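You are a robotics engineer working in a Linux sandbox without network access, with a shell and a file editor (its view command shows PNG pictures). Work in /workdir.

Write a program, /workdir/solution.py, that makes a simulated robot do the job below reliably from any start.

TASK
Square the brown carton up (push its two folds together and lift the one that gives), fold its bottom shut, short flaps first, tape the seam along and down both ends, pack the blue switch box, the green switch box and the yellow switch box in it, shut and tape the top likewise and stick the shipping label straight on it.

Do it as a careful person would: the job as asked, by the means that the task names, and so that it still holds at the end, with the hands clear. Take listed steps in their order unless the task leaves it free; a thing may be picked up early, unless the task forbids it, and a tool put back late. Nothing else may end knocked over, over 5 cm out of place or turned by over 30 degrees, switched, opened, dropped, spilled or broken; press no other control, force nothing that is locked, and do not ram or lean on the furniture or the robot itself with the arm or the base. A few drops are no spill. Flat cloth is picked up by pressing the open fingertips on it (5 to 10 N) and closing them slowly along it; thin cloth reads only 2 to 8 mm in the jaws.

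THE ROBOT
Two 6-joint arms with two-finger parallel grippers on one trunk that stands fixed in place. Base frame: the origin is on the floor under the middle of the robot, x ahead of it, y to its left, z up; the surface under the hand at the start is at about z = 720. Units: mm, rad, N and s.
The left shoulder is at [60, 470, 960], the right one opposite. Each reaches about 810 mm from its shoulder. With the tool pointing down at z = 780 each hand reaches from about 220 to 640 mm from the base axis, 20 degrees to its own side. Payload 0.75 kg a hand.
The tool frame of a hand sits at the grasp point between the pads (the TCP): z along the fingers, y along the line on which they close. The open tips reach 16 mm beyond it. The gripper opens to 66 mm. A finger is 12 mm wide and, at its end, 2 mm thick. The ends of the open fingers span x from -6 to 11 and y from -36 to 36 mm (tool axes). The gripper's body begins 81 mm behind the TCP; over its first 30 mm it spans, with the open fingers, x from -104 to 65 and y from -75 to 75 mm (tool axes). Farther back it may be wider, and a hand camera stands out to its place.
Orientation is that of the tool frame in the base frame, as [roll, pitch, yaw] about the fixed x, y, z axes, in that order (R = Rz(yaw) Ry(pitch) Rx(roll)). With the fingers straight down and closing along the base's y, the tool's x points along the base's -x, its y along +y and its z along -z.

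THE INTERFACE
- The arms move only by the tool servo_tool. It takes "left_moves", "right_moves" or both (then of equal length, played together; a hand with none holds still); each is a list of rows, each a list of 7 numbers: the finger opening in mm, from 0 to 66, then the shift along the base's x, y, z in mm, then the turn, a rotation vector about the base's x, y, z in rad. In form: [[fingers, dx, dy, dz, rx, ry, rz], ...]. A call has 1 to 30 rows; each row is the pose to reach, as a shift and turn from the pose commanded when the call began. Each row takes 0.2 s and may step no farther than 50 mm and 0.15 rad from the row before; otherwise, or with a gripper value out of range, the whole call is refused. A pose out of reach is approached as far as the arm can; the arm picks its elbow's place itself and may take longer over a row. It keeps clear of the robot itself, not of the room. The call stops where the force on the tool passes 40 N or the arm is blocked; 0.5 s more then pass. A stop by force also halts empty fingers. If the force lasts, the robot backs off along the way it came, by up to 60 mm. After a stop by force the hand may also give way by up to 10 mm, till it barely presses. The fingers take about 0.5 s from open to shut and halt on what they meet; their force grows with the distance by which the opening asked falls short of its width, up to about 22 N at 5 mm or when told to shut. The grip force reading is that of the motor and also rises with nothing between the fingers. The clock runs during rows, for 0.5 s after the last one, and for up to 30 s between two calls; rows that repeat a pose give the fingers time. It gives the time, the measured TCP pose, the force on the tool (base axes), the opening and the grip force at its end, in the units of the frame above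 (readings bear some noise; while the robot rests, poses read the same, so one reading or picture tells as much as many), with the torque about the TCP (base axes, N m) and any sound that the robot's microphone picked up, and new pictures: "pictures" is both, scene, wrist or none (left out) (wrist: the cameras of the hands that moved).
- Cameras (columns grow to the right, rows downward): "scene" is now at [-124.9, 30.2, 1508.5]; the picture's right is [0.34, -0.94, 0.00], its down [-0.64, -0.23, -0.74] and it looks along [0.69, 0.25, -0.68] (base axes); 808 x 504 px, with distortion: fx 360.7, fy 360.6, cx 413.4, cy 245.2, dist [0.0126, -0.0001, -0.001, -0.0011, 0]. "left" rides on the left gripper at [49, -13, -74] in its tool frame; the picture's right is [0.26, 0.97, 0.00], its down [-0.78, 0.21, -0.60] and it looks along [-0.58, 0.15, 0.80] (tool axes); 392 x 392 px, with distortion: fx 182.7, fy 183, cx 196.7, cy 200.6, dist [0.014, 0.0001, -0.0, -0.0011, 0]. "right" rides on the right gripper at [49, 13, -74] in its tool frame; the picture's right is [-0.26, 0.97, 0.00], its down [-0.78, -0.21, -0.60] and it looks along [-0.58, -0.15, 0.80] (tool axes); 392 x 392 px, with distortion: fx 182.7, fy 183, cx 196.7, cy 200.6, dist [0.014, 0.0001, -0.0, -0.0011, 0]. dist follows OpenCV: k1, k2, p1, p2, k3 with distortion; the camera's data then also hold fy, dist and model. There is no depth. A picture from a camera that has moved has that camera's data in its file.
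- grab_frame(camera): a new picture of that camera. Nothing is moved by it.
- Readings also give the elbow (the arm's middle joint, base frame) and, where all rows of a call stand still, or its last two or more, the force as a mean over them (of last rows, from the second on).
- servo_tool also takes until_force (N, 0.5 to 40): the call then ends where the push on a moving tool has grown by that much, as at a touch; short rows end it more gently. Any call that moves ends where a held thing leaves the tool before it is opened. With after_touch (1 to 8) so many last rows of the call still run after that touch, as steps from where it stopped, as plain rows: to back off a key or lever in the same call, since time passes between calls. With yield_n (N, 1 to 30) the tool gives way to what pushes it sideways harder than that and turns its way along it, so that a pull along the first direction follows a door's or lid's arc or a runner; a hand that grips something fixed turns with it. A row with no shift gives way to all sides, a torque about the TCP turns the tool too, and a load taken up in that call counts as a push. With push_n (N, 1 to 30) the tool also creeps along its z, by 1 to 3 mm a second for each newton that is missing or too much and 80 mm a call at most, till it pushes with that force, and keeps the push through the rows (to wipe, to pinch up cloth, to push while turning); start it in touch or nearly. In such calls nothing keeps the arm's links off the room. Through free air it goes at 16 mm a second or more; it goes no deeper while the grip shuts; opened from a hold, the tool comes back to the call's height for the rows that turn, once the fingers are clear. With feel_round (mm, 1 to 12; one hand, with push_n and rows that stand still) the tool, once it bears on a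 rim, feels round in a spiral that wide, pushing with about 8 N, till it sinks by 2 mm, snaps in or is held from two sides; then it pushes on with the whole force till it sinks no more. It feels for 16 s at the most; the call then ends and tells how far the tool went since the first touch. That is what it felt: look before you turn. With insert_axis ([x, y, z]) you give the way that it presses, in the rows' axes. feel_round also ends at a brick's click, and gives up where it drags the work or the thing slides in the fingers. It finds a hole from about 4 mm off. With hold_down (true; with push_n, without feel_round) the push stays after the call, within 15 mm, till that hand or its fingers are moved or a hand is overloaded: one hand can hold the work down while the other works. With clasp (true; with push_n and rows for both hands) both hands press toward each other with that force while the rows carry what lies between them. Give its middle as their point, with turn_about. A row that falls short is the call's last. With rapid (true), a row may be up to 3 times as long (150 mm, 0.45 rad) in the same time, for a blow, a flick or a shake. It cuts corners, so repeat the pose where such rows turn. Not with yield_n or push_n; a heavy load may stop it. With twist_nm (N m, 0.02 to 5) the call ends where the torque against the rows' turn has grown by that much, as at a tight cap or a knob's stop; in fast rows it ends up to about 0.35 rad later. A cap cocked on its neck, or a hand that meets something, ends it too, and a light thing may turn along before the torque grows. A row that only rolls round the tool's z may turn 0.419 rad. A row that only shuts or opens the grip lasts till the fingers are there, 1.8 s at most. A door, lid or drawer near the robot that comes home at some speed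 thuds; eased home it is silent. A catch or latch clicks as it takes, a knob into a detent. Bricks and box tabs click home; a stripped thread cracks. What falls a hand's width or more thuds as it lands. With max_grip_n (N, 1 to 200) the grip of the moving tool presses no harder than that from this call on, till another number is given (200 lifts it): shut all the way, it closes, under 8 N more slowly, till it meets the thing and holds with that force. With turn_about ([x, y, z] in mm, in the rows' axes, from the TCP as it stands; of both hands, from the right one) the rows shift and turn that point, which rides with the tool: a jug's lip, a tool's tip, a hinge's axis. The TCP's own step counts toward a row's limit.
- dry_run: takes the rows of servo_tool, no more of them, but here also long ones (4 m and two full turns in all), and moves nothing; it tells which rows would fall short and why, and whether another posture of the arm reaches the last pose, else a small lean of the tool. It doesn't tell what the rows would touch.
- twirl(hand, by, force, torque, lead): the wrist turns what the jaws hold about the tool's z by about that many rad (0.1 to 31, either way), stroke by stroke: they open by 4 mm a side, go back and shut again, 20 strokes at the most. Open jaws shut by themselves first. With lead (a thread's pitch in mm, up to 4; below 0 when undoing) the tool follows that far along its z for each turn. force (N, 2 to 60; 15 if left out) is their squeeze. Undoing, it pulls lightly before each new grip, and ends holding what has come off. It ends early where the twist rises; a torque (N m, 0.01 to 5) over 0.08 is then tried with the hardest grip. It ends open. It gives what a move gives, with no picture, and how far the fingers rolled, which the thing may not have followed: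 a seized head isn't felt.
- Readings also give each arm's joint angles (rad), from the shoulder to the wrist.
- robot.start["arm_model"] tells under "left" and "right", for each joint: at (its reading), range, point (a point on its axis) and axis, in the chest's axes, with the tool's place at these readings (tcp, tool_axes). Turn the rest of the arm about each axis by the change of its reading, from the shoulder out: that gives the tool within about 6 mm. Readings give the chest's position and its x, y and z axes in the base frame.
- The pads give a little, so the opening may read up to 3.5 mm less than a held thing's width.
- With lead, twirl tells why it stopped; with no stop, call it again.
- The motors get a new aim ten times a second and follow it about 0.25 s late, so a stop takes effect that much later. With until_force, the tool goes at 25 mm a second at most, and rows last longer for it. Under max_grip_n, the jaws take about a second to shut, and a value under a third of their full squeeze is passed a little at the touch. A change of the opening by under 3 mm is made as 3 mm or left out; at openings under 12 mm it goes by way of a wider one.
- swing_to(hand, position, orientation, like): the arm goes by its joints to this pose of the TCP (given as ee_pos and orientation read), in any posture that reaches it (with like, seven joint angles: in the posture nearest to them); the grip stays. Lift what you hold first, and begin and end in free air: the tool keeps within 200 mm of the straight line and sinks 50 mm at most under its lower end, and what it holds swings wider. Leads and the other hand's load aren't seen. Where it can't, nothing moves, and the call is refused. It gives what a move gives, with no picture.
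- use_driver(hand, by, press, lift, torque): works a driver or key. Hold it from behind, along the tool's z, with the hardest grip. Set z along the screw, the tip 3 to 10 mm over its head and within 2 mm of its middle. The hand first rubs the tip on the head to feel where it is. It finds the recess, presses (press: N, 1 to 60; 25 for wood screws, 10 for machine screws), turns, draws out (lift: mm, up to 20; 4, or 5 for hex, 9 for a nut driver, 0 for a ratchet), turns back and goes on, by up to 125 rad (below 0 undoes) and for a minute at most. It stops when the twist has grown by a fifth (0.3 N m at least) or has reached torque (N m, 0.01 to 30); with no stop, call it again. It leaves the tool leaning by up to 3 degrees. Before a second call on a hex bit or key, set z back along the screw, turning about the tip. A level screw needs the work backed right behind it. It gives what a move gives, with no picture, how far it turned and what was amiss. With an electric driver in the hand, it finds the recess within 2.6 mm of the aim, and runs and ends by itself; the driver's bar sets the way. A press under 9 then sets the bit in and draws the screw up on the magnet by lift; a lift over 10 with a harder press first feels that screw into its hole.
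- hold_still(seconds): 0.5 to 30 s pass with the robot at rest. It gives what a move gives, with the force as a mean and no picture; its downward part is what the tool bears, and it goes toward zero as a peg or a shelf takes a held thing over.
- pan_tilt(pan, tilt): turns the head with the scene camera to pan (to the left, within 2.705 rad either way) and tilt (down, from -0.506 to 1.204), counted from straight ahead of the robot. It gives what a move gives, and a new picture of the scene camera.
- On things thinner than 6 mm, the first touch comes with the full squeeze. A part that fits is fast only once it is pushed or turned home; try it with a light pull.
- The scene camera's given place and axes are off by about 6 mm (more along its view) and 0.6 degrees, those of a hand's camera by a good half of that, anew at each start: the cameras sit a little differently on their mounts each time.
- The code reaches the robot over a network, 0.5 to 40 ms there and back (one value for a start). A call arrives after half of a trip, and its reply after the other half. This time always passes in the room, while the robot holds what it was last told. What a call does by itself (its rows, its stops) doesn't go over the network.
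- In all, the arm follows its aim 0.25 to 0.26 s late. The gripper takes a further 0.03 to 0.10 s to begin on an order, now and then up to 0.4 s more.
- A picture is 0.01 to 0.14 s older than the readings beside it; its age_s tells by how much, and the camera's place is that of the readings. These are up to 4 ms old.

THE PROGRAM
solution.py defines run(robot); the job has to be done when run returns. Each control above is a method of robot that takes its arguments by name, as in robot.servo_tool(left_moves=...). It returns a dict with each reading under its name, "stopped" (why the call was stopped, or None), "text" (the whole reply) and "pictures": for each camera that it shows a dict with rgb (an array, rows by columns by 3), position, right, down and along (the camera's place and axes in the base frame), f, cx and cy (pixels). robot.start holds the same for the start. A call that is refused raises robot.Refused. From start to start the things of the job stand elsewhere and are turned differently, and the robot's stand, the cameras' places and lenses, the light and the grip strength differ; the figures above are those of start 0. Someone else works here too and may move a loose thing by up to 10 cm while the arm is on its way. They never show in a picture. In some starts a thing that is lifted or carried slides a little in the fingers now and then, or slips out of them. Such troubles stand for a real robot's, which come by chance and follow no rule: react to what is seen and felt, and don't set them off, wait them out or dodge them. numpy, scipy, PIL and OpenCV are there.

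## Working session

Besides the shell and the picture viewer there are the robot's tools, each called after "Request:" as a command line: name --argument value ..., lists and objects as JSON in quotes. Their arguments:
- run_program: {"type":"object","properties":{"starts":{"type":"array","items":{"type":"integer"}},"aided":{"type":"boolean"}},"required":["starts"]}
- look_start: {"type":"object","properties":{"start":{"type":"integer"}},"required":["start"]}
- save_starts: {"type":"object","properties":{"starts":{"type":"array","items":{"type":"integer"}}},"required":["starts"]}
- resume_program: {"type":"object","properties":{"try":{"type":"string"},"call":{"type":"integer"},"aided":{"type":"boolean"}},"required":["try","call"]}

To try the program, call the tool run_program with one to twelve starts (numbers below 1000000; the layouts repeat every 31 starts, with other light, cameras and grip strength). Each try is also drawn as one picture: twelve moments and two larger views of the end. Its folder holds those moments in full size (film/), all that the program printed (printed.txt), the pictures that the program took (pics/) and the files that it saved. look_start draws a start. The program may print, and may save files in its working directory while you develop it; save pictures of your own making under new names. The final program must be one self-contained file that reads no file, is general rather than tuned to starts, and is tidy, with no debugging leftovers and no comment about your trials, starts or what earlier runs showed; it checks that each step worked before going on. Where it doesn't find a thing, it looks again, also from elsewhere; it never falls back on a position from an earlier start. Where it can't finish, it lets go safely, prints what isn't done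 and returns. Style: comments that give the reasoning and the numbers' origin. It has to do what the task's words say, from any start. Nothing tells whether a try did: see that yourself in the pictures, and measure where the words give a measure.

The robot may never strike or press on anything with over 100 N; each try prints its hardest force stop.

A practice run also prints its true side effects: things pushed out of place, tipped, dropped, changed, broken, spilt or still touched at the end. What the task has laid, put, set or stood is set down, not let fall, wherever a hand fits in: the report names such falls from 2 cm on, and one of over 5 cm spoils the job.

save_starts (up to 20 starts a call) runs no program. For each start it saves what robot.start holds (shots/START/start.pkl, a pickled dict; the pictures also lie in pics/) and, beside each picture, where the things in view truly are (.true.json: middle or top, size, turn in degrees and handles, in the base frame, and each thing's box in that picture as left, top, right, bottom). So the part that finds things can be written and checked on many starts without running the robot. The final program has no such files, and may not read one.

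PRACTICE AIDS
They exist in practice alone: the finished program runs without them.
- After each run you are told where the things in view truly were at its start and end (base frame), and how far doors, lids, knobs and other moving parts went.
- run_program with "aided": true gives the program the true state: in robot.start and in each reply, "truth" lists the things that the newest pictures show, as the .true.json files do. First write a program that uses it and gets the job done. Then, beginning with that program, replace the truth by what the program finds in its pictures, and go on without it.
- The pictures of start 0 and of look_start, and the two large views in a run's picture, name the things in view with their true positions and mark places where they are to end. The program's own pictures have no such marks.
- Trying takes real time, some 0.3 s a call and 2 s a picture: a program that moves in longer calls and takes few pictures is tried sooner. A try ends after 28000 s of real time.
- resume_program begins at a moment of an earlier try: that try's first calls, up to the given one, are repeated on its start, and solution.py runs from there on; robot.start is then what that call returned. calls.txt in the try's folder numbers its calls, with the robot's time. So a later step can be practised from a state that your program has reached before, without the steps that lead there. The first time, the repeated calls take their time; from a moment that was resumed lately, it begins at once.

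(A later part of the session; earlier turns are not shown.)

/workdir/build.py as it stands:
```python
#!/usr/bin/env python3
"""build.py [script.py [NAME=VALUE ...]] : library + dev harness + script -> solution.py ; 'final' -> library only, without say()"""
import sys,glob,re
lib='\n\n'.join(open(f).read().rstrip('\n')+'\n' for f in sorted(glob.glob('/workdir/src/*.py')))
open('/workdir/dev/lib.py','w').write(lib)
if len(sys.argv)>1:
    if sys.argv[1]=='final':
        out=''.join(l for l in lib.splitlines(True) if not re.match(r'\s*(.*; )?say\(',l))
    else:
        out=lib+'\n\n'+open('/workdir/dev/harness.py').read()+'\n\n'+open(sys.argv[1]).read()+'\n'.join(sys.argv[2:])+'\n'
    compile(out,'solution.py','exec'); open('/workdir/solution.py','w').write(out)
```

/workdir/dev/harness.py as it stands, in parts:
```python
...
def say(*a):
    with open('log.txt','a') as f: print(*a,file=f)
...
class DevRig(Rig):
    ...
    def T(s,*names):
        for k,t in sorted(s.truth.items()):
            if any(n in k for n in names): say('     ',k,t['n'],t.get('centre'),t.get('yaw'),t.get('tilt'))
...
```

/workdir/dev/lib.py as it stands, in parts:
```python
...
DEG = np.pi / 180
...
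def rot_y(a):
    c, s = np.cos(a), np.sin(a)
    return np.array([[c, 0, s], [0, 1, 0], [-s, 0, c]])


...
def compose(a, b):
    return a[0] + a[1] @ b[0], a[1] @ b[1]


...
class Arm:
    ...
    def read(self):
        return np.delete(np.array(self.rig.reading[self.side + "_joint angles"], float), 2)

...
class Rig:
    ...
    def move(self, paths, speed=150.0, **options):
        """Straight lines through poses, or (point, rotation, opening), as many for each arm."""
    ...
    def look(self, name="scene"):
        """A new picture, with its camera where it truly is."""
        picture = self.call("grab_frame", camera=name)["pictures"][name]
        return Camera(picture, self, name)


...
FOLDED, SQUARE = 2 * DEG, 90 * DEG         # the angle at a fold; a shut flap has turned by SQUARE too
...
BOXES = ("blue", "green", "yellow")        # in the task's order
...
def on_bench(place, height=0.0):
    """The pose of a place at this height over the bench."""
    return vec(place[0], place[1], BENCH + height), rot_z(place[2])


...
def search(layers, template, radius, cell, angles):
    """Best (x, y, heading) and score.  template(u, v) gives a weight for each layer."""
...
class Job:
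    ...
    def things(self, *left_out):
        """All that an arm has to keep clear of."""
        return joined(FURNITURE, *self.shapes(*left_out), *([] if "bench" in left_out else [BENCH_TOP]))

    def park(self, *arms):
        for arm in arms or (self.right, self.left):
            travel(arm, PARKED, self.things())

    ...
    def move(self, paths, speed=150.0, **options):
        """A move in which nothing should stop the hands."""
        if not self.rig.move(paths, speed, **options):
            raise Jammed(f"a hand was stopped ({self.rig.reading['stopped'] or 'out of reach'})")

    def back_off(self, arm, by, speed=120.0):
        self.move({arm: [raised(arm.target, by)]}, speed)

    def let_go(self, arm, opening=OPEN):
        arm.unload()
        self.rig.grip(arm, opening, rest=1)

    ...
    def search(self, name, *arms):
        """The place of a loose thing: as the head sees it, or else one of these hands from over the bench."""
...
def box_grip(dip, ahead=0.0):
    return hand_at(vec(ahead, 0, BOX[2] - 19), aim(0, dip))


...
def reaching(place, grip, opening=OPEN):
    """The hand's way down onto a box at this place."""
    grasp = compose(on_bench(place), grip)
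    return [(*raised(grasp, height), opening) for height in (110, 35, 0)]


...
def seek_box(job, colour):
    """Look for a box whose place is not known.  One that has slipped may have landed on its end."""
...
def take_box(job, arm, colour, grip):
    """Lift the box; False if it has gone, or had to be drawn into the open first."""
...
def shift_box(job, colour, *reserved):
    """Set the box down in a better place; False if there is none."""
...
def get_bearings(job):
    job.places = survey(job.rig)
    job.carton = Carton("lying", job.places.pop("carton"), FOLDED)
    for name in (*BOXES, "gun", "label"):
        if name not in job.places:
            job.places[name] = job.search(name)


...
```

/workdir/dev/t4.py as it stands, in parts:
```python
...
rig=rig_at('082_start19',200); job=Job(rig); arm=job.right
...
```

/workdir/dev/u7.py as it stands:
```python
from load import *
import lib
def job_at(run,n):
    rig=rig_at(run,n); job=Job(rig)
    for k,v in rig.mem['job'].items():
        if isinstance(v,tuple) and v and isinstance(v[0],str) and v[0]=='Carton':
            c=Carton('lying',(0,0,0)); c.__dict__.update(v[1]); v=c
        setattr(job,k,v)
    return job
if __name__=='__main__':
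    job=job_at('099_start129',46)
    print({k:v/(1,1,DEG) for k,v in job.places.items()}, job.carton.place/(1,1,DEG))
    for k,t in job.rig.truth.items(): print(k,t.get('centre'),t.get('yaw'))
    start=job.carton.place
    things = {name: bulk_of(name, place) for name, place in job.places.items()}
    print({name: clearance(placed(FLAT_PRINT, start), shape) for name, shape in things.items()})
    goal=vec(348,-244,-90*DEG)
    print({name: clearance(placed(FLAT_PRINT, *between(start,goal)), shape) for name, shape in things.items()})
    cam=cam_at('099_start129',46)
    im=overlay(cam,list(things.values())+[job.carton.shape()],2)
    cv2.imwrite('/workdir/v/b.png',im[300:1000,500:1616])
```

Request:
run_program --starts '[213,218]' --aided true

```text
start 213: the program ran to its end; ended at 82 s after 52 calls; force stops 0; side effects: inner green is still touched; picture: runs/119_start213/film.png
truly, at the start (base frame, mm): brown carton middle [434.0, -159.0, 722.0], turned -97.0 degrees; blue switch box middle [376.0, 0.0, 743.0], turned -171.0 degrees; brown carton inside top [390.0, -154.0, 803.0], turned -97.0 degrees; green switch box middle [452.0, 116.0, 743.0], turned 156.0 degrees; yellow switch box middle [315.0, 151.0, 743.0], turned -92.0 degrees; shipping label middle [583.0, 50.0, 795.0], turned -96.0 degrees; brown carton left bottom flap middle [351.0, -118.0, 728.0], turned to 0.0 degrees (shut 90.0, open 0.0); brown carton front bottom flap middle [344.0, -148.0, 722.0], turned to 0.0 degrees (shut 90.0, open 0.0); brown carton left wall middle [438.0, -129.0, 728.0], turned to 2.0 degrees (shut 90.0, open 0.0); brown carton back bottom flap middle [323.0, -306.0, 731.0], turned to 0.0 degrees (shut 90.0, open 0.0); brown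 carton left top flap middle [525.0, -141.0, 728.0], turned to 0.0 degrees (shut 90.0, open 0.0); brown carton front top flap middle [525.0, -171.0, 722.0], turned to 0.0 degrees (shut 90.0, open 0.0); brown carton back wall middle [414.0, -318.0, 731.0], turned to 178.0 degrees (shut 90.0, open 0.0); brown carton back top flap middle [504.0, -330.0, 731.0], turned to 0.0 degrees (shut 90.0, open 0.0); label feeder middle [609.0, 47.0, 757.0], turned -96.0 degrees
truly, at the end (base frame, mm): blue switch box middle [376.0, 0.0, 743.0], turned -171.0 degrees; brown carton inside top [390.0, -154.0, 803.0], turned -97.0 degrees; green switch box middle [453.0, 115.0, 846.0], turned 156.0 degrees; yellow switch box middle [315.0, 151.0, 743.0], turned -92.0 degrees; shipping label middle [583.0, 50.0, 795.0], turned -96.0 degrees; label feeder middle [609.0, 47.0, 757.0], turned -96.0 degrees; brown carton left bottom flap middle [351.0, -118.0, 728.0], turned to 0.0 degrees (shut 90.0, open 0.0); brown carton left wall middle [438.0, -129.0, 728.0], turned to 2.0 degrees (shut 90.0, open 0.0); brown carton front bottom flap middle [344.0, -148.0, 722.0], turned to 0.0 degrees (shut 90.0, open 0.0); brown carton left top flap middle [525.0, -141.0, 728.0], turned to 0.0 degrees (shut 90.0, open 0.0); brown carton front top flap middle [525.0, -171.0, 722.0], turned to 0.0 degrees (shut 90.0, open 0.0); red tape gun middle [537.0, -568.0, 749.0], turned -6.0 degrees; brown carton right wall middle [410.0, -348.0, 725.0], turned to 2.0 degrees (shut 90.0, open 0.0); brown carton back bottom flap middle [323.0, -306.0, 731.0], turned to 0.0 degrees (shut 90.0, open 0.0); brown carton back wall middle [414.0, -318.0, 731.0], turned to 178.0 degrees (shut 90.0, open 0.0)
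truly, parts that move: brown carton left bottom flap turns from 90 (shut) to 0 (open) degrees: 0 at the start, 0 to 0 on the way, 0 at the end; brown carton front bottom flap turns from 90 (shut) to 0 (open) degrees: 0 at the start, 0 to 0 on the way, 0 at the end; brown carton left wall turns from 90 (shut) to 0 (open) degrees: 2 at the start, 2 to 2 on the way, 2 at the end; brown carton back bottom flap turns from 90 (shut) to 0 (open) degrees: 0 at the start, 0 to 0 on the way, 0 at the end; brown carton left top flap turns from 90 (shut) to 0 (open) degrees: 0 at the start, 0 to 0 on the way, 0 at the end; brown carton front top flap turns from 90 (shut) to 0 (open) degrees: 0 at the start, 0 to 0 on the way, 0 at the end; brown carton back wall turns from 90 (shut) to 0 (open) degrees: 178 at the start, 178 to 178 on the way, 178 at the end; brown carton back top flap turns from 90 (shut) to 0 (open) degrees: 0 at the start, 0 to 0 on the way, 0 at the end

start 218: the program ran to its end; ended at 80 s after 51 calls; force stops 0; side effects: inner blue is still touched; picture: runs/119_start218/film.png
truly, at the start (base frame, mm): brown carton middle [375.0, -74.0, 722.0], turned -87.0 degrees; blue switch box middle [446.0, 123.0, 743.0], turned 10.0 degrees; brown carton inside top [331.0, -77.0, 803.0], turned -87.0 degrees; green switch box middle [434.0, 207.0, 743.0], turned 2.0 degrees; yellow switch box middle [428.0, 296.0, 743.0], turned 9.0 degrees; shipping label middle [609.0, 221.0, 795.0], turned -105.0 degrees; brown carton left wall middle [373.0, -44.0, 728.0], turned to 2.0 degrees (shut 90.0, open 0.0); brown carton left bottom flap middle [286.0, -49.0, 728.0], turned to 0.0 degrees (shut 90.0, open 0.0); brown carton front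 bottom flap middle [284.0, -80.0, 722.0], turned to 0.0 degrees (shut 90.0, open 0.0); brown carton left top flap middle [461.0, -39.0, 728.0], turned to 0.0 degrees (shut 90.0, open 0.0); brown carton front top flap middle [466.0, -69.0, 722.0], turned to 0.0 degrees (shut 90.0, open 0.0); brown carton back wall middle [385.0, -234.0, 731.0], turned to 178.0 degrees (shut 90.0, open 0.0); brown carton back bottom flap middle [293.0, -239.0, 731.0], turned to 0.0 degrees (shut 90.0, open 0.0); brown carton back top flap middle [476.0, -229.0, 731.0], turned to 0.0 degrees (shut 90.0, open 0.0); label feeder middle [634.0, 214.0, 757.0], turned -105.0 degrees
truly, at the end (base frame, mm): brown carton middle [375.0, -74.0, 722.0], turned -87.0 degrees; blue switch box middle [448.0, 123.0, 844.0], turned 9.0 degrees; brown carton inside top [331.0, -77.0, 803.0], turned -87.0 degrees; green switch box middle [434.0, 207.0, 743.0], turned 2.0 degrees; yellow switch box middle [428.0, 296.0, 743.0], turned 9.0 degrees; brown carton left wall middle [373.0, -44.0, 728.0], turned to 2.0 degrees (shut 90.0, open 0.0); brown carton left top flap middle [461.0, -39.0, 728.0], turned to 0.0 degrees (shut 90.0, open 0.0); brown carton front top flap middle [466.0, -69.0, 722.0], turned to 0.0 degrees (shut 90.0, open 0.0); brown carton left bottom flap middle [286.0, -49.0, 728.0], turned to 0.0 degrees (shut 90.0, open 0.0); brown carton front bottom flap middle [284.0, -80.0, 722.0], turned to 0.0 degrees (shut 90.0, open 0.0); label feeder middle [634.0, 214.0, 757.0], turned -105.0 degrees; brown carton back wall middle [385.0, -234.0, 731.0], turned to 178.0 degrees (shut 90.0, open 0.0); brown carton back top flap middle [476.0, -229.0, 731.0], turned to 0.0 degrees (shut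 90.0, open 0.0); brown carton back bottom flap middle [293.0, -239.0, 731.0], turned to 0.0 degrees (shut 90.0, open 0.0); red tape gun middle [449.0, -437.0, 749.0], turned -5.0 degrees; brown carton right wall middle [386.0, -264.0, 725.0], turned to 2.0 degrees (shut 90.0, open 0.0)
truly, parts that move: brown carton left wall turns from 90 (shut) to 0 (open) degrees: 2 at the start, 2 to 2 on the way, 2 at the end; brown carton left bottom flap turns from 90 (shut) to 0 (open) degrees: 0 at the start, 0 to 0 on the way, 0 at the end; brown carton front bottom flap turns from 90 (shut) to 0 (open) degrees: 0 at the start, 0 to 0 on the way, 0 at the end; brown carton left top flap turns from 90 (shut) to 0 (open) degrees: 0 at the start, 0 to 0 on the way, 0 at the end; brown carton front top flap turns from 90 (shut) to 0 (open) degrees: 0 at the start, 0 to 0 on the way, 0 at the end; brown carton back wall turns from 90 (shut) to 0 (open) degrees: 178 at the start, 178 to 178 on the way, 178 at the end; brown carton back bottom flap turns from 90 (shut) to 0 (open) degrees: 0 at the start, 0 to 0 on the way, 0 at the end; brown carton back top flap turns from 90 (shut) to 0 (open) degrees: 0 at the start, 0 to 0 on the way, 0 at the end
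```

```bash
cd /workdir; for s in 213 218; do grep -v "gun?" runs/119_start$s/log.txt | sed -n '/^upend/,$p' | cut -c1-170 | head -50; done
```

```text
upend 10.0 left green
   T#47 2 b 0 0 0 ? t 0 0 ? ? @ 424 -238 726 y-97 t0 
   box green [459.5 114.1 155.8] 1.0
#48 take_box L 424 130 782 e -1 1 0 a0 F 0 -0 1 w66 |  
   T#49 2 b 0 0 0 ? t 0 0 ? ? @ ?  
   box green [458.1 114.7 155.9] 1.0
#50 take_box L 423 131 747 e -0 1 -0 a0 F 1 -0 0 w66 |  
#51 take_box L 422 131 747 e -1 0 -0 a0 F -2 2 2 w52 |  
#52 e_box.back_off L 423 129 848 e -0 -1 1 a0 F -0 -0 -4 w52 |  
", line 2806, in main
", line 1186, in move
", line 329, in move
", line 223, in solve
<run_path>.Failed: the left hand cannot reach [441. 122. 905.]

calls 52 sim 82 real 101 cpu 13
upend 10.0 left blue
   T#46 2 b 0 0 0 ? t 0 0 0 ? @ 380 -154 726 y-87 t0 
   box blue [448.7 123.3 189.7] 1.0
#47 take_box L 410 116 784 e -2 -1 2 a0 F 0 -1 1 w66 |  
   T#48 2 b 0 0 0 ? t 0 0 0 ? @ 380 -154 726 y-87 t0 
   box blue [448.7 123.3 189.7] 1.0
#49 take_box L 409 118 746 e -3 1 -1 a0 F -1 0 2 w66 |  
#50 take_box L 409 117 746 e -3 0 -1 a0 F -0 0 6 w51 |  
#51 e_box.back_off L 411 116 848 e -1 -1 1 a0 F 0 0 -4 w51 |  
", line 2806, in main
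", line 1186, in move
", line 329, in move
", line 223, in solve
<run_path>.Failed: the left hand cannot reach [441. 122. 899.]

calls 51 sim 80 real 97 cpu 14
```

```bash
cd /workdir; cat > dev/upend.py <<'EOF'
SPY=()
def choose(job):
    best=[]
    for grip,turn in ((box_grip(108,38),-1),(box_grip(100,38),-1),(box_grip(25,-38),1)):
      for arm in job.rig.arms:
        for c in BOXES:
          for place in (job.places[c],job.places[c]+np.pi*Z):
            def at(h,k):
                p,R=on_bench(place,h); R=R@rot_y(turn*k*SQUARE)
                return (*compose((p-R@(23*Z),R),grip),52.0)
            path=[at(140,0),at(140,0.5),at(120,1),at(70,1),at(57,1)]
            best.append((min(job.merit(arm,reaching(place,grip,52.0)+path,job.things(c)),12),arm,c,place,grip,[(*p[:2],0.0) for p in path]))
    return max(best,key=lambda o:o[0])
def main(rig,job):
    global way_to_box
    get_bearings(job)
    merit,arm,colour,place,grip,path=choose(job)
    say('upend',merit,arm.side,colour)
    keep=way_to_box; way_to_box=lambda *a:(0,grip,place)
    take_box(job,arm,colour,grip); way_to_box=keep
    job.move({arm:path[:4]},100)
    job.move({arm:path[4:]},30,rest=1)
    job.let_go(arm); job.back_off(arm,90); job.park(); rig.look(); rig.T(colour)
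    seek_box(job,colour); rig.look(); rig.T(colour); say('now',job.places[colour]/(1,1,DEG))
    shift_box(job,colour); job.park(); rig.look()
EOF
python3 build.py dev/upend.py MAXCALL=140; cd dev; cat > t17.py <<'EOF'
from u7 import *
exec(open('upend.py').read())
for s in (213,218):
    job=job_at(f'119_start{s}',47); o=choose(job); print(o[0],o[1].side,o[2],o[3]/(1,1,DEG))
EOF
python3 t17.py
```

```text
12 left yellow [323.5 149.8 268.5]
6.4763964590499405 left green [436.3 206.5   2.3]
```

```bash
cd /workdir && ls && cat dev/upend.py && wc -l solution.py final_a.py
```

```text
brief.sh
build.py
dev
e.py
final_a.py
gl.sh
go.sh
mont.py
old
pics
runs
seg.sh
shots
show.sh
simall.sh
solution.py
src
start0
sub.py
summ.py
unused.py
v
SPY=()
def choose(job):
    best=[]
    for grip,turn in ((box_grip(108,38),-1),(box_grip(100,38),-1),(box_grip(25,-38),1)):
      for arm in job.rig.arms:
        for c in BOXES:
          for place in (job.places[c],job.places[c]+np.pi*Z):
            def at(h,k):
                p,R=on_bench(place,h); R=R@rot_y(turn*k*SQUARE)
                return (*compose((p-R@(23*Z),R),grip),52.0)
            path=[at(140,0),at(140,0.5),at(120,1),at(70,1),at(57,1)]
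            best.append((min(job.merit(arm,reaching(place,grip,52.0)+path,job.things(c)),12),arm,c,place,grip,[(*p[:2],0.0) for p in path]))
    return max(best,key=lambda o:o[0])
def main(rig,job):
    global way_to_box
    get_bearings(job)
    merit,arm,colour,place,grip,path=choose(job)
    say('upend',merit,arm.side,colour)
    keep=way_to_box; way_to_box=lambda *a:(0,grip,place)
    take_box(job,arm,colour,grip); way_to_box=keep
    job.move({arm:path[:4]},100)
    job.move({arm:path[4:]},30,rest=1)
    job.let_go(arm); job.back_off(arm,90); job.park(); rig.look(); rig.T(colour)
    seek_box(job,colour); rig.look(); rig.T(colour); say('now',job.places[colour]/(1,1,DEG))
    shift_box(job,colour); job.park(); rig.look()
  2820 solution.py
  2609 final_a.py
  5429 total
```

Request:
run_program --starts '[213,218]' --aided true

```text
start 213: the program ran to its end; ended at 102 s after 66 calls; force stops 0; side effects: none; picture: runs/120_start213/film.png
truly, at the start (base frame, mm): brown carton middle [434.0, -159.0, 722.0], turned -97.0 degrees; blue switch box middle [376.0, 0.0, 743.0], turned -171.0 degrees; brown carton inside top [390.0, -154.0, 803.0], turned -97.0 degrees; green switch box middle [452.0, 116.0, 743.0], turned 156.0 degrees; yellow switch box middle [315.0, 151.0, 743.0], turned -92.0 degrees; shipping label middle [583.0, 50.0, 795.0], turned -96.0 degrees; brown carton left bottom flap middle [351.0, -118.0, 728.0], turned to 0.0 degrees (shut 90.0, open 0.0); brown carton front bottom flap middle [344.0, -148.0, 722.0], turned to 0.0 degrees (shut 90.0, open 0.0); brown carton left wall middle [438.0, -129.0, 728.0], turned to 2.0 degrees (shut 90.0, open 0.0); brown carton back bottom flap middle [323.0, -306.0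, 731.0], turned to 0.0 degrees (shut 90.0, open 0.0); brown carton left top flap middle [525.0, -141.0, 728.0], turned to 0.0 degrees (shut 90.0, open 0.0); brown carton front top flap middle [525.0, -171.0, 722.0], turned to 0.0 degrees (shut 90.0, open 0.0); brown carton back wall middle [414.0, -318.0, 731.0], turned to 178.0 degrees (shut 90.0, open 0.0); brown carton back top flap middle [504.0, -330.0, 731.0], turned to 0.0 degrees (shut 90.0, open 0.0); label feeder middle [609.0, 47.0, 757.0], turned -96.0 degrees
truly, at the end (base frame, mm): blue switch box middle [376.0, 0.0, 743.0], turned -171.0 degrees; brown carton inside top [390.0, -154.0, 803.0], turned -97.0 degrees; green switch box middle [452.0, 116.0, 743.0], turned 156.0 degrees; yellow switch box middle [316.0, 152.0, 777.0], turned 89.0 degrees; shipping label middle [583.0, 50.0, 795.0], turned -96.0 degrees; red tape gun middle [537.0, -568.0, 749.0], turned -6.0 degrees; brown carton right wall middle [410.0, -348.0, 725.0], turned to 2.0 degrees (shut 90.0, open 0.0); brown carton back bottom flap middle [323.0, -306.0, 731.0], turned to 0.0 degrees (shut 90.0, open 0.0); brown carton back wall middle [414.0, -318.0, 731.0], turned to 178.0 degrees (shut 90.0, open 0.0)
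truly, parts that move: brown carton left bottom flap turns from 90 (shut) to 0 (open) degrees: 0 at the start, 0 to 0 on the way, 0 at the end; brown carton front bottom flap turns from 90 (shut) to 0 (open) degrees: 0 at the start, 0 to 0 on the way, 0 at the end; brown carton left wall turns from 90 (shut) to 0 (open) degrees: 2 at the start, 2 to 2 on the way, 2 at the end; brown carton back bottom flap turns from 90 (shut) to 0 (open) degrees: 0 at the start, 0 to 0 on the way, 0 at the end; brown carton left top flap turns from 90 (shut) to 0 (open) degrees: 0 at the start, 0 to 0 on the way, 0 at the end; brown carton front top flap turns from 90 (shut) to 0 (open) degrees: 0 at the start, 0 to 0 on the way, 0 at the end; brown carton back wall turns from 90 (shut) to 0 (open) degrees: 178 at the start, 178 to 178 on the way, 178 at the end; brown carton back top flap turns from 90 (shut) to 0 (open) degrees: 0 at the start, 0 to 0 on the way, 0 at the end

start 218: the program ran to its end; ended at 100 s after 66 calls; force stops 0; side effects: none; picture: runs/120_start218/film.png
truly, at the start (base frame, mm): brown carton middle [375.0, -74.0, 722.0], turned -87.0 degrees; blue switch box middle [446.0, 123.0, 743.0], turned 10.0 degrees; brown carton inside top [331.0, -77.0, 803.0], turned -87.0 degrees; green switch box middle [434.0, 207.0, 743.0], turned 2.0 degrees; yellow switch box middle [428.0, 296.0, 743.0], turned 9.0 degrees; shipping label middle [609.0, 221.0, 795.0], turned -105.0 degrees; brown carton left wall middle [373.0, -44.0, 728.0], turned to 2.0 degrees (shut 90.0, open 0.0); brown carton left bottom flap middle [286.0, -49.0, 728.0], turned to 0.0 degrees (shut 90.0, open 0.0); brown carton front bottom flap middle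 [284.0, -80.0, 722.0], turned to 0.0 degrees (shut 90.0, open 0.0); brown carton left top flap middle [461.0, -39.0, 728.0], turned to 0.0 degrees (shut 90.0, open 0.0); brown carton front top flap middle [466.0, -69.0, 722.0], turned to 0.0 degrees (shut 90.0, open 0.0); brown carton back wall middle [385.0, -234.0, 731.0], turned to 178.0 degrees (shut 90.0, open 0.0); brown carton back bottom flap middle [293.0, -239.0, 731.0], turned to 0.0 degrees (shut 90.0, open 0.0); brown carton back top flap middle [476.0, -229.0, 731.0], turned to 0.0 degrees (shut 90.0, open 0.0); label feeder middle [634.0, 214.0, 757.0], turned -105.0 degrees
truly, at the end (base frame, mm): blue switch box middle [446.0, 123.0, 743.0], turned 10.0 degrees; brown carton inside top [331.0, -77.0, 803.0], turned -87.0 degrees; green switch box middle [432.0, 208.0, 777.0], turned 93.0 degrees; yellow switch box middle [428.0, 296.0, 743.0], turned 9.0 degrees; shipping label middle [609.0, 221.0, 795.0], turned -105.0 degrees; red tape gun middle [449.0, -437.0, 749.0], turned -5.0 degrees
truly, parts that move: brown carton left wall turns from 90 (shut) to 0 (open) degrees: 2 at the start, 2 to 2 on the way, 2 at the end; brown carton left bottom flap turns from 90 (shut) to 0 (open) degrees: 0 at the start, 0 to 0 on the way, 0 at the end; brown carton front bottom flap turns from 90 (shut) to 0 (open) degrees: 0 at the start, 0 to 0 on the way, 0 at the end; brown carton left top flap turns from 90 (shut) to 0 (open) degrees: 0 at the start, 0 to 0 on the way, 0 at the end; brown carton front top flap turns from 90 (shut) to 0 (open) degrees: 0 at the start, 0 to 0 on the way, 0 at the end; brown carton back wall turns from 90 (shut) to 0 (open) degrees: 178 at the start, 178 to 178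 on the way, 178 at the end; brown carton back bottom flap turns from 90 (shut) to 0 (open) degrees: 0 at the start, 0 to 0 on the way, 0 at the end; brown carton back top flap turns from 90 (shut) to 0 (open) degrees: 0 at the start, 0 to 0 on the way, 0 at the end
```

```bash
cd /workdir && for s in 213 218; do echo == $s; ls runs/120_start$s; sed -n '/upend/,$p' runs/120_start$s/log.txt | cut -c1-220 | head -70; cat runs/120_start$s/printed.txt | tail -5; done; grep -n "def upended_shape" -A 125 src/*.py | cut -d- -f3- | head -190
```

```text
== 213
c004_scene.png
c005_scene.png
c007_left.png
c009_left.png
c011_left.png
c013_left.png
c015_left.png
c017_left.png
c019_left.png
c021_left.png
c024_right.png
c026_right.png
c028_right.png
c030_right.png
c032_right.png
c034_right.png
c036_right.png
c038_right.png
c040_scene.png
c043_scene.png
c044_scene.png
c046_left.png
c048_left.png
c057_scene.png
c058_scene.png
c059_scene.png
c061_left.png
c064_left.png
c066_scene.png
calls.txt
film
film.png
idx.txt
log.pkl
log.txt
pics
printed.txt
solution.py
state_000.pkl
state_001.pkl
state_002.pkl
state_003.pkl
state_004.pkl
state_005.pkl
state_006.pkl
state_007.pkl
state_008.pkl
state_009.pkl
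state_010.pkl
state_011.pkl
state_012.pkl
state_013.pkl
state_014.pkl
state_015.pkl
state_016.pkl
state_017.pkl
state_018.pkl
state_019.pkl
state_020.pkl
state_021.pkl
state_022.pkl
state_023.pkl
state_024.pkl
state_025.pkl
state_026.pkl
state_027.pkl
state_028.pkl
state_029.pkl
state_030.pkl
state_031.pkl
state_032.pkl
state_033.pkl
state_034.pkl
state_035.pkl
state_036.pkl
state_037.pkl
state_038.pkl
state_039.pkl
state_040.pkl
state_041.pkl
state_042.pkl
state_043.pkl
state_044.pkl
state_045.pkl
state_046.pkl
state_047.pkl
state_048.pkl
state_049.pkl
state_050.pkl
state_051.pkl
state_052.pkl
state_053.pkl
state_054.pkl
state_055.pkl
state_056.pkl
state_057.pkl
state_058.pkl
state_059.pkl
state_060.pkl
state_061.pkl
state_062.pkl
state_063.pkl
state_064.pkl
state_065.pkl
state_066.pkl
upend 12 left yellow
   T#46 2 b 0 0 0 ? t 0 0 ? ? @ ?  
   box yellow [323.8 150.1 268.1] 1.0
#47 take_box L 321 113 781 e -2 0 -1 a0 F -0 0 2 w66 |  
   T#48 2 b 0 0 0 ? t 0 0 ? ? @ ?  
   box yellow [323.4 149.3 268.2] 1.0
#49 take_box L 321 112 746 e -1 1 -1 a0 F -2 2 1 w66 |  
#50 take_box L 322 113 746 e -1 1 -1 a0 F -0 1 7 w52 |  
#51 e_box.back_off L 322 110 849 e -0 -1 2 a0 F 1 -1 -5 w52 |  
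   tight 52  l furn -6 arms 458 things 45
#52  L 323 155 827 e -0 1 -1 a0 F -2 0 -0 w52 |  
   tight 53  l furn -19 arms 667 things 45
#53  L 323 155 815 e -0 0 0 a0 F -2 1 1 w52 |  
#54 let_go L 326 154 815 e 2 -0 0 a0 F -1 0 2 w66 |  
#55 back_off L 324 155 905 e 1 0 0 a0 F 2 -1 -2 w66 |  
   T#57 2 b ? ? 0 ? t ? ? ? ? @ ?  
      yellow 57 [316.0, 152.0, 777.0] 89.0 90
   T#58 2 b ? ? 0 ? t ? ? ? ? @ ?  
   T#59 2 b ? ? 0 ? t ? ? ? ? @ ?  
      yellow 59 [316.0, 152.0, 777.0] 89.0 90
now [324.  154.6   9.2]
   shift yellow [324.  154.6   9.2] ('left', array([320. ,  80. ,  34.7]))
   T#61 2 b 0 0 0 ? t 0 0 ? ? @ 424 -238 726 y-97 t0 
   box yellow [324.5 151.    8.5] 0.47
#62 ake_box.let_go L 322 155 856 e -2 0 -1 a0 F -2 2 -1 w66 |  
#63 t_box.take_box L 325 151 856 e 0 0 -1 a0 F -2 3 1 w66 |  
   T#64 2 b 0 0 0 ? t 0 0 ? ? @ ?  
   T#66 2 b ? ? 0 ? t ? ? ? ? @ ?  
calls 66 sim 102 real 138 cpu 14
== 218
c004_scene.png
c005_scene.png
c007_left.png
c009_left.png
c011_left.png
c013_left.png
c015_left.png
c017_left.png
c019_left.png
c021_left.png
c024_right.png
c026_right.png
c028_right.png
c030_right.png
c032_right.png
c034_right.png
c036_right.png
c038_right.png
c040_scene.png
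c043_scene.png
c044_scene.png
c046_left.png
c048_left.png
c057_scene.png
c058_scene.png
c059_scene.png
c061_left.png
c064_left.png
c066_scene.png
calls.txt
film
film.png
idx.txt
log.pkl
log.txt
pics
printed.txt
solution.py
state_000.pkl
state_001.pkl
state_002.pkl
state_003.pkl
state_004.pkl
state_005.pkl
state_006.pkl
state_007.pkl
state_008.pkl
state_009.pkl
state_010.pkl
state_011.pkl
state_012.pkl
state_013.pkl
state_014.pkl
state_015.pkl
state_016.pkl
state_017.pkl
state_018.pkl
state_019.pkl
state_020.pkl
state_021.pkl
state_022.pkl
state_023.pkl
state_024.pkl
state_025.pkl
state_026.pkl
state_027.pkl
state_028.pkl
state_029.pkl
state_030.pkl
state_031.pkl
state_032.pkl
state_033.pkl
state_034.pkl
state_035.pkl
state_036.pkl
state_037.pkl
state_038.pkl
state_039.pkl
state_040.pkl
state_041.pkl
state_042.pkl
state_043.pkl
state_044.pkl
state_045.pkl
state_046.pkl
state_047.pkl
state_048.pkl
state_049.pkl
state_050.pkl
state_051.pkl
state_052.pkl
state_053.pkl
state_054.pkl
state_055.pkl
state_056.pkl
state_057.pkl
state_058.pkl
state_059.pkl
state_060.pkl
state_061.pkl
state_062.pkl
state_063.pkl
state_064.pkl
state_065.pkl
state_066.pkl
upend 6.402322336318743 left green
   T#46 2 b 0 0 ? ? t 0 0 ? ? @ ? y-87 t0 
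   box green [437.7 205.8   2.3] 1.0
#47 take_box L 474 206 784 e -2 -1 2 a0 F 1 -0 1 w66 |  
   T#48 2 b 0 0 ? ? t 0 0 0 ? @ ?  
   box green [438.2 205.8   2.3] 1.0
#49 take_box L 474 207 747 e -2 -0 0 a0 F -2 2 1 w66 |  
#50 take_box L 474 207 746 e -2 -0 -1 a0 F 2 -1 3 w51 |  
#51 e_box.back_off L 476 206 849 e 0 -1 2 a0 F 0 0 -3 w51 |  
   tight 52  l furn -6 arms 627 things 22
#52  L 432 206 828 e 0 -0 0 a0 F -1 2 -0 w51 |  
   tight 53  l furn -19 arms 659 things 22
#53  L 432 206 815 e 0 0 0 a0 F -2 3 1 w51 |  
#54 let_go L 433 206 816 e 1 -1 1 a0 F -1 2 1 w66 |  
#55 back_off L 432 206 903 e 0 -0 -2 a0 F 1 -2 -2 w66 |  
   T#57 b ? ? ? ? t ? ? ? ? @ ?  
      green 57 [432.0, 208.0, 777.0] 93.0 90
   T#58 b ? ? ? ? t ? ? ? ? @ ?  
   T#59 b ? ? ? ? t ? ? ? ? @ ?  
      green 59 [432.0, 208.0, 777.0] 93.0 90
now [429.2 212.3  22.2]
   shift green [429.2 212.3  22.2] ('left', array([320. , 120. ,  66.2]))
   T#61 2 b 0 0 ? ? t 0 0 ? ? @ ?  
   box green [429.5 211.6  21.6] 0.48
#62 ake_box.let_go L 431 211 860 e 2 -1 3 a0 F -3 2 0 w66 |  
#63 t_box.take_box L 432 210 860 e 2 -1 3 a0 F 0 0 0 w66 |  
   T#64 2 b 0 0 ? ? t 0 0 ? ? @ ?  
   T#66 b ? ? ? ? t ? ? ? ? @ ?  
calls 66 sim 100 real 138 cpu 14
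src/d_things.py:94:def upended_shape(colour, place):
    return block(colour, (BOX - (3, 1.4, 0.3))[::-1]).posed(on_bench(place, BOX[0] / 2))


def drum(colour, radius, height, centre, sides=16):
    """An upright cylinder, as blocks that make up a polygon."""
    half = np.diag([radius * 0.99, radius * np.tan(np.pi / sides), height / 2])
    return Shape(colour, [centre] * (sides // 2), [rot_z(2 * np.pi * k / sides) @ half for k in range(sides // 2)])


# Tape gun frame: origin on the roll's axis, in the plane of the side that it lies on; x from the
# handle toward the roller, z along the roll's axis.
GUN = (block("red", (126, 19, 26), (-124, -26.3, 30)), drum("red", 36.2, 0.5, (0, 0, 55)), drum("roll", 53, 49, (0, 0, 28.5)))
GUN_BULK = joined(block("gun", (130, 24, 44), (-122, -27, 24)), drum("gun", 53, 58, (0, 0, 29), 8), block("gun", (90, 52, 58), (75, -48, 29)))
ROLLER, ROLLER_RADIUS, GUN_HEIGHT = vec(106, -59, 28), 12.0, 58.0

# The label's frame: its middle, x toward the feeder's back.  The feeder stands 26 mm behind it.
LABEL_SHAPE = block("white", LABEL, (0, 0, FEEDER_TOP - BENCH))
FEEDER_BULK = joined(block("feeder", (122, 122, 75), (26, 0, 37.5)), LABEL_SHAPE)

# The robot's own table, and the nearest that the wall, the next workplace's things and the
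# backward-leaning instruction board stand.
FURNITURE = joined(block("room", (800, 1600, 400), (-195, 0, 635)), block("room", (200, 3000, 1200), (1000, 0, 1000)),
                   block("room", (500, 400, 45), (730, -1120, BENCH + 22)),
                   block("room", (100, 760, 340), (50, 0, 170)).posed((vec(660, -170, BENCH), rot_y(30 * DEG))))
BENCH_TOP = block("room", (1800, 3000, 200), (500, 0, BENCH - 100))
```

View /workdir/runs/120_start218/film.png

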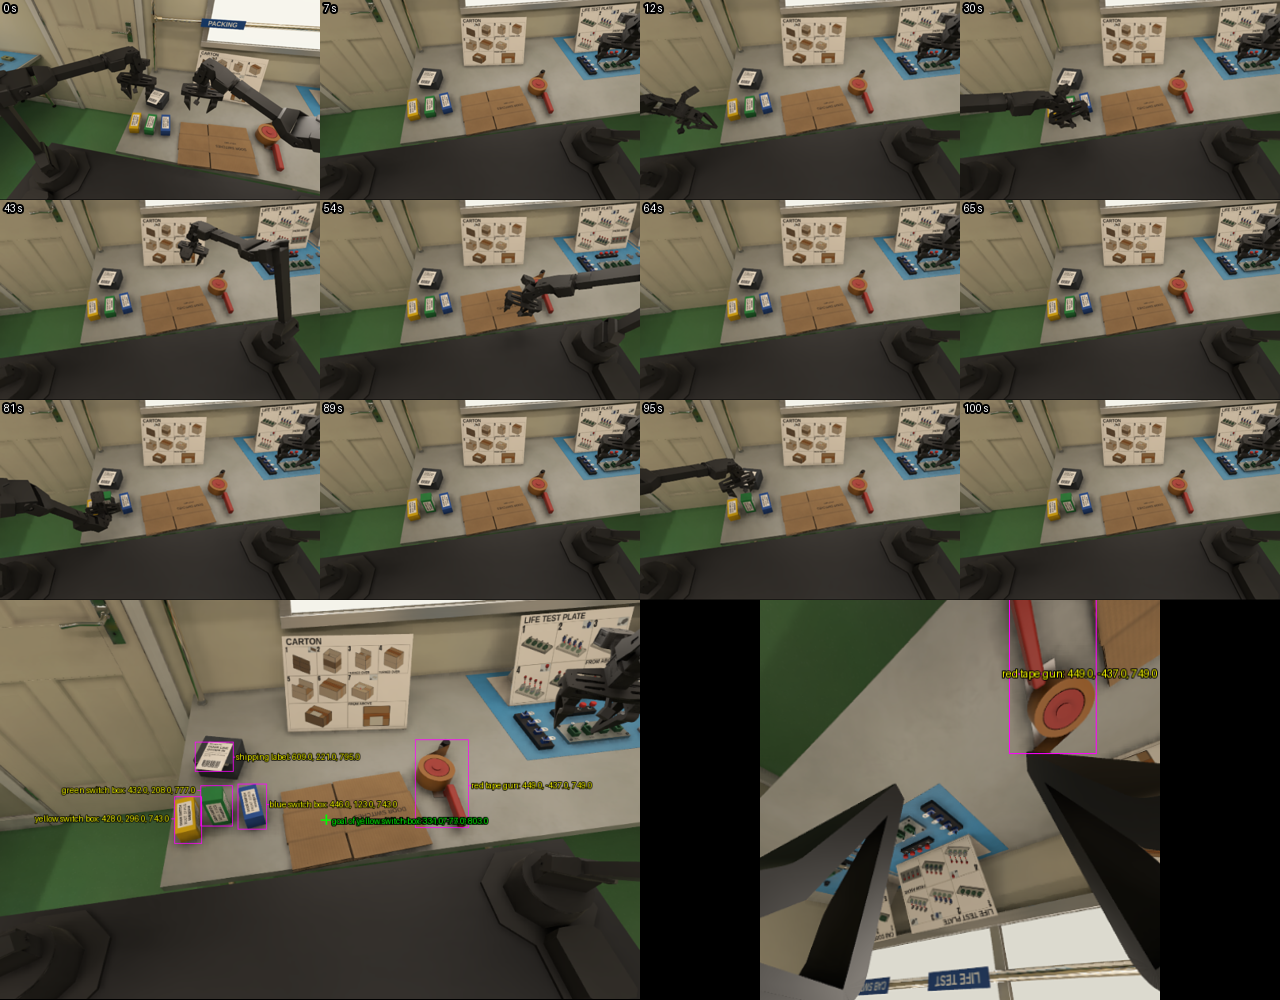

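```bash
cd /workdir && grep -n "def find_upended_box\|def tip_over\|def seek_box\|def find_box\|def pack_next\|def take_box\|def shift_box\|def find_again\|def find(" src/*.py; python3 - <<'E'
import re,glob
src=''.join(open(f).read() for f in sorted(glob.glob('src/*.py')))
for n in ('find_box','find_upended_box','tip_over','seek_box','take_box','pack_next'):
    m=re.search(r'^def %s\(.*?(?=^def |^class |\Z)'%n,src,re.S|re.M)
    print(m.group(0))
E
cat runs/120_start213/printed.txt runs/120_start218/printed.txt
```

```text
src/e_find.py:61:def find_box(camera, colour, lift=0.0):
src/e_find.py:93:def find_upended_box(camera, colour):
src/m_pack.py:55:def tip_over(job, colour):
src/m_pack.py:77:def seek_box(job, colour):
src/m_pack.py:86:def take_box(job, arm, colour, grip):
src/m_pack.py:150:def shift_box(job, colour, *reserved):
src/m_pack.py:251:def pack_next(job):
def find_box(camera, colour, lift=0.0):
    """The place of a switch box so high over the bench, or None: a coloured top with a pale label,
    or without one if the box has rolled over."""
    cell, top = 3.0, BENCH + lift + BOX[2]
    coloured = from_above(camera, colour, top, cell)
    light = from_above(camera, "light", top, cell)
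    pale = (np.linalg.norm(from_above(camera, "hue", top, cell) - 0.05, axis=-1) < 0.3) & (light > 90)

    def around(u, v):
        return mean_of(rectangle(u, v, BOX[0] + 40, BOX[1] + 40) - rectangle(u, v, BOX[0] + 8, BOX[1] + 8))

    def labelled(u, v):
        face, label = rectangle(u, v, *BOX[:2]), rectangle(u, v, 80, 40)
        ends = face * (np.abs(u) > 42)
        return [mean_of(ends) + 0.4 * mean_of(face - label - ends > 0) - 0.6 * mean_of(label) - 0.8 * around(u, v),
                0.3 * mean_of(label) - 0.3 * mean_of(ends)]

    def plain(u, v):
        return [mean_of(rectangle(u, v, *BOX[:2])) - around(u, v)]

    for template in (labelled, plain):
        place, score = search([coloured, pale.astype(np.float32)], template, 95, cell, np.arange(0, 180, 6) * DEG)
        if score > 0.5:
            place = Fit(lambda x: [(camera, box_shape(colour, x, lift))], place, (6, 6, 0.08), (4, 3, 3), spacing=5).x
            # On the bench, one coloured end and the pale bench beside it would pass for a box.
            p, R = on_bench(place, top - BENCH)
            ends = camera.at(colour, p + np.array([[(s * u, v, 0) for u in (46, 50, 54) for v in range(-20, 21, 5)] for s in (1, -1)]) @ R.T)
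            if lift or ends.mean(1).min() > 0.2:
                return place
    return None



def find_upended_box(camera, colour):
    """The place of a box that stands on its end, or None.  It stands where its patch in the picture,
    with the labels filled in, covers both the bench and the height of its top."""
    cell = 3.0
    top, foot = (from_above(camera, colour, BENCH + height, cell) for height in (BOX[0], 0))
    column = np.minimum(*(cv2.morphologyEx(layer, cv2.MORPH_CLOSE, np.ones((17, 17))) for layer in (top, foot)))

    def template(u, v):
        end = mean_of(rectangle(u, v, BOX[2], BOX[2]))
        return [0.5 * end, 0.5 * end - mean_of(rectangle(u, v, 110, 110) - rectangle(u, v, 80, 80))]

    place, score = search([top, column], template, 80, cell, np.arange(0, 90, 15) * DEG)
    say('      upended?',colour,place/(1,1,DEG),round(score,2))
    if score < 0.3:
        return None
    fit = max((Fit(lambda x: [(camera, upended_shape(colour, x))], place + turn * DEG * Z, (8, 8, 0.3), (8, 6, 4, 3), spacing=5)
               for turn in range(0, 180, 30)), key=lambda fit: fit.share)
    say('      ',fit.x/(1,1,DEG),round(fit.share,2),round(filled(camera, upended_shape(colour, fit.x)),2))
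    return fit.x if fit.share > 0.45 else None



def tip_over(job, colour):
    """Push a box that stands on its end near its top, toward where there is room for it to lie."""
    place, obstacles, safe, options = job.search("upended " + colour), job.things(), on_the_bench(job), []
    with_box = joined(obstacles, upended_shape(colour, place))
    for arm, quarter, dip in itertools.product(job.rig.arms, range(4), (70, 55, 40, 25)):
        way, R = level(place[2] + quarter * SQUARE), aim(heading(place - shoulder(arm.side)) / DEG, dip)
        # It overbalances once its top has gone 40 mm, and then lies with its middle 82 mm farther on.
        path = [hand_at(on_bench(place, height)[0] + along * way, R, 0.0) for along, height in ((-58, 180), (-58, 95), (28, 100), (28, 180))]
        lying = vec(*(place + 82 * way)[:2], heading(way))
        room = min(job.merit(arm, path, obstacles), job.merit(arm, path[:2], with_box), 3 * AMPLE,
                   clearance(placed(BOX_BALLS, lying), job.things("bench")) + 10, lying[0] - 300)
        options.append((room - 40 * (not safe(lying)), arm, path))
    room, arm, path = max(options, key=lambda option: option[0])
    say('   tip',colour,place/(1,1,DEG),room,arm.side,path[2][0]-path[1][0],path[0][1][:,2])
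    if room < -25:
        raise Failed(f"there is no room to lay the {colour} box down")
    job.begin({arm: path})
    job.move({arm: path[1:2]}, 80)
    job.move({arm: path[2:3]}, 30, rest=2)
    job.move({arm: path[3:]}, 80)



def seek_box(job, colour):
    """Look for a box whose place is not known.  One that has slipped may have landed on its end."""
    try:
        job.places[colour] = job.search(colour)
    except Failed:
        tip_over(job, colour)
        job.places[colour] = job.search(colour)



def take_box(job, arm, colour, grip):
    """Lift the box; False if it has gone, or had to be drawn into the open first."""
    place = way_to_box(job, arm, job.places[colour], [grip], job.things(colour))[2]
    job.begin({arm: reaching(place, grip)})
    for stage, options in ((1, {}), (2, {"speed": 50, "until_force": 20})):
        camera = job.rig.look(arm.side)
        place = Fit(lambda x: [(camera, box_shape(colour, x))], place, (5, 5, 0.06), (14, 9, 6, 4), spacing=4).x
        say('   box',colour,place/(1,1,DEG),round(filled(camera, box_shape(colour, place)),2))
        if filled(camera, box_shape(colour, place)) < 0.7:
            break
        if not job.rig.move({arm: [reaching(place, grip)[stage]]}, **options) or arm.pose[0][2] > arm.target[0][2] + 7:
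            job.move({arm: reaching(place, grip)[:1]})     # a finger has come down on something
            job.rig.resync(arm)
            job.park(arm)
            drag_box(job, colour)
            return False
    else:
        job.rig.grip(arm, 0, rest=2)
    if not BOX[2] - 6 < arm.width < BOX[1] + 5:
        job.let_go(arm)
        job.move({arm: reaching(place, grip)[:1]})
        job.note(colour, find_box(job.rig.look(arm.side), colour))
        return False
    del job.places[colour]
    job.carried = (arm, colour, place, grip)
    p, R = invert(grip)
    arm.load, arm.held = (BOX_MASS, p + R @ (BOX[2] / 2 * Z)), moved(BOX_BALLS, (p, R))
    job.back_off(arm, 100, 100)
    return True



def pack_next(job):
    """One step toward a packed carton; True once all the boxes are seen to lie in it."""
    empty_hands(job)
    if not carton_at_work(job):
        return False
    inside = look_inside(job) if set(BOXES) - set(job.places) else {}
    waiting = [colour for colour in BOXES if colour not in inside]
    if not waiting:
        return True
    colour, (low, high) = waiting[0], free_span(inside)
    # The first box goes toward the left end, the second toward the right, the last between them.
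    x = np.clip((low + high) / 2, -OFF_MIDDLE, OFF_MIDDLE) if inside else -OFF_MIDDLE
    if min(x - low, high - x) < SLOT / 2 + 12 * (len(inside) == 1):        # the fingertips have to get in between later
        make_room(job, inside)
    elif colour not in job.places:
        seek_box(job, colour)
    elif way_to_box(job, job.right, job.places[colour], [PACKING_GRIP], job.things(colour))[0] > 2:
        if take_box(job, job.right, colour, PACKING_GRIP):
            put_in(job, x)
    elif not shift_box(job, colour):
        raise Failed(f"the {colour} box is out of reach")
    return False
# ----------------------------------------------------------------------------------------------
# The label.  Its near end sticks out of the feeder by 20 mm, where the left hand pinches it.
# ----------------------------------------------------------------------------------------------
BITE = 11.0
LABEL_OFF_SEAM = 42.0              # in the middle of one flap, along the seam, as the instruction board shows
```

```bash
cd /workdir && python3 - <<'E'
import re,glob
src=''.join(open(f).read() for f in sorted(glob.glob('src/*.py')))
for n in ('filled','box_shape'):
    m=re.search(r'^def %s\(.*?(?=^def |^class |\Z)'%n,src,re.S|re.M)
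    print(m.group(0))
for n in ('search','note','find','survey','look_over'):
    for m in re.finditer(r'^    def %s\(.*?(?=^    def |^def |^class |\Z)'%n,src,re.S|re.M):
        print(m.group(0))
E
ls -t dev | head -8; grep -n "find_box\|FINDERS\|job.search\|self.search" src/*.py | cut -c1-200
```

```text
def filled(camera, shape):
    """The share of the outline that has the shape's colour just inside, where the black robot does not hide it."""
    _, _, pixels, normals = shape.outline(camera, 4)
    inside = pixels[:, None] - normals[:, None] * vec(2, 4, 6)[:, None]
    inside = inside[(camera.sample("light", inside) > 55).all(1)] if len(pixels) else ()
    return float((camera.sample(shape.colour, inside) > 0.35).any(1).mean()) if len(inside) > 8 else 0.0



def box_shape(colour, place, lift=0.0):
    """A box as far as its colour reaches in the pictures."""
    return block(colour, BOX - (3, 1.4, 0.3)).posed(on_bench(place, BOX[2] / 2 + lift))



    def search(self, name, *arms):
        """The place of a loose thing: as the head sees it, or else one of these hands from over the bench."""
        self.park(*arms)
        place = find_thing(self.rig.look(), name)
        for arm, spot in ((self.right, (450, -480)), (self.left, (450, 170)), (self.right, (620, -280)),
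                          (self.left, (580, 0)), (self.right, (520, -750))):
            if place is None and arm in (arms or self.rig.arms):
                spot = vec(*spot, BENCH)
                self.begin({arm: [(*viewing(spot, aim(heading(spot - shoulder(arm.side)) / DEG, 95), 400), OPEN)]})
                place = find_thing(self.rig.look(arm.side), name)
                self.park(arm)
        if place is None:
            raise Failed(f"the {name} is not to be found")
        return place


    def note(self, name, place):
        """A thing was not where it was thought to be, but here; None if that is not known."""
        self.places.pop(name, None)
        if place is not None:
            self.places[name] = place


t17.py
lib.py
upend.py
t16.py
t15.py
t14.py
t13.py
t12.py
src/e_find.py:61:def find_box(camera, colour, lift=0.0):
src/e_find.py:151:        return (find_box if name == colour else find_upended_box)(camera, colour)
src/g_survey.py:22:    places = {colour: find_box(camera, colour) for colour in BOXES}
src/ka_fallen.py:49:    place = job.places["gun"] = job.search("fallen gun", arm)
src/m_pack.py:57:    place, obstacles, safe, options = job.search("upended " + colour), job.things(), on_the_bench(job), []
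src/m_pack.py:80:        job.places[colour] = job.search(colour)
src/m_pack.py:83:        job.places[colour] = job.search(colour)
src/m_pack.py:107:        job.note(colour, find_box(job.rig.look(arm.side), colour))
src/m_pack.py:187:        place = find_box(camera, colour, FLOOR)
src/p_run.py:27:            job.places[name] = job.search(name)
```

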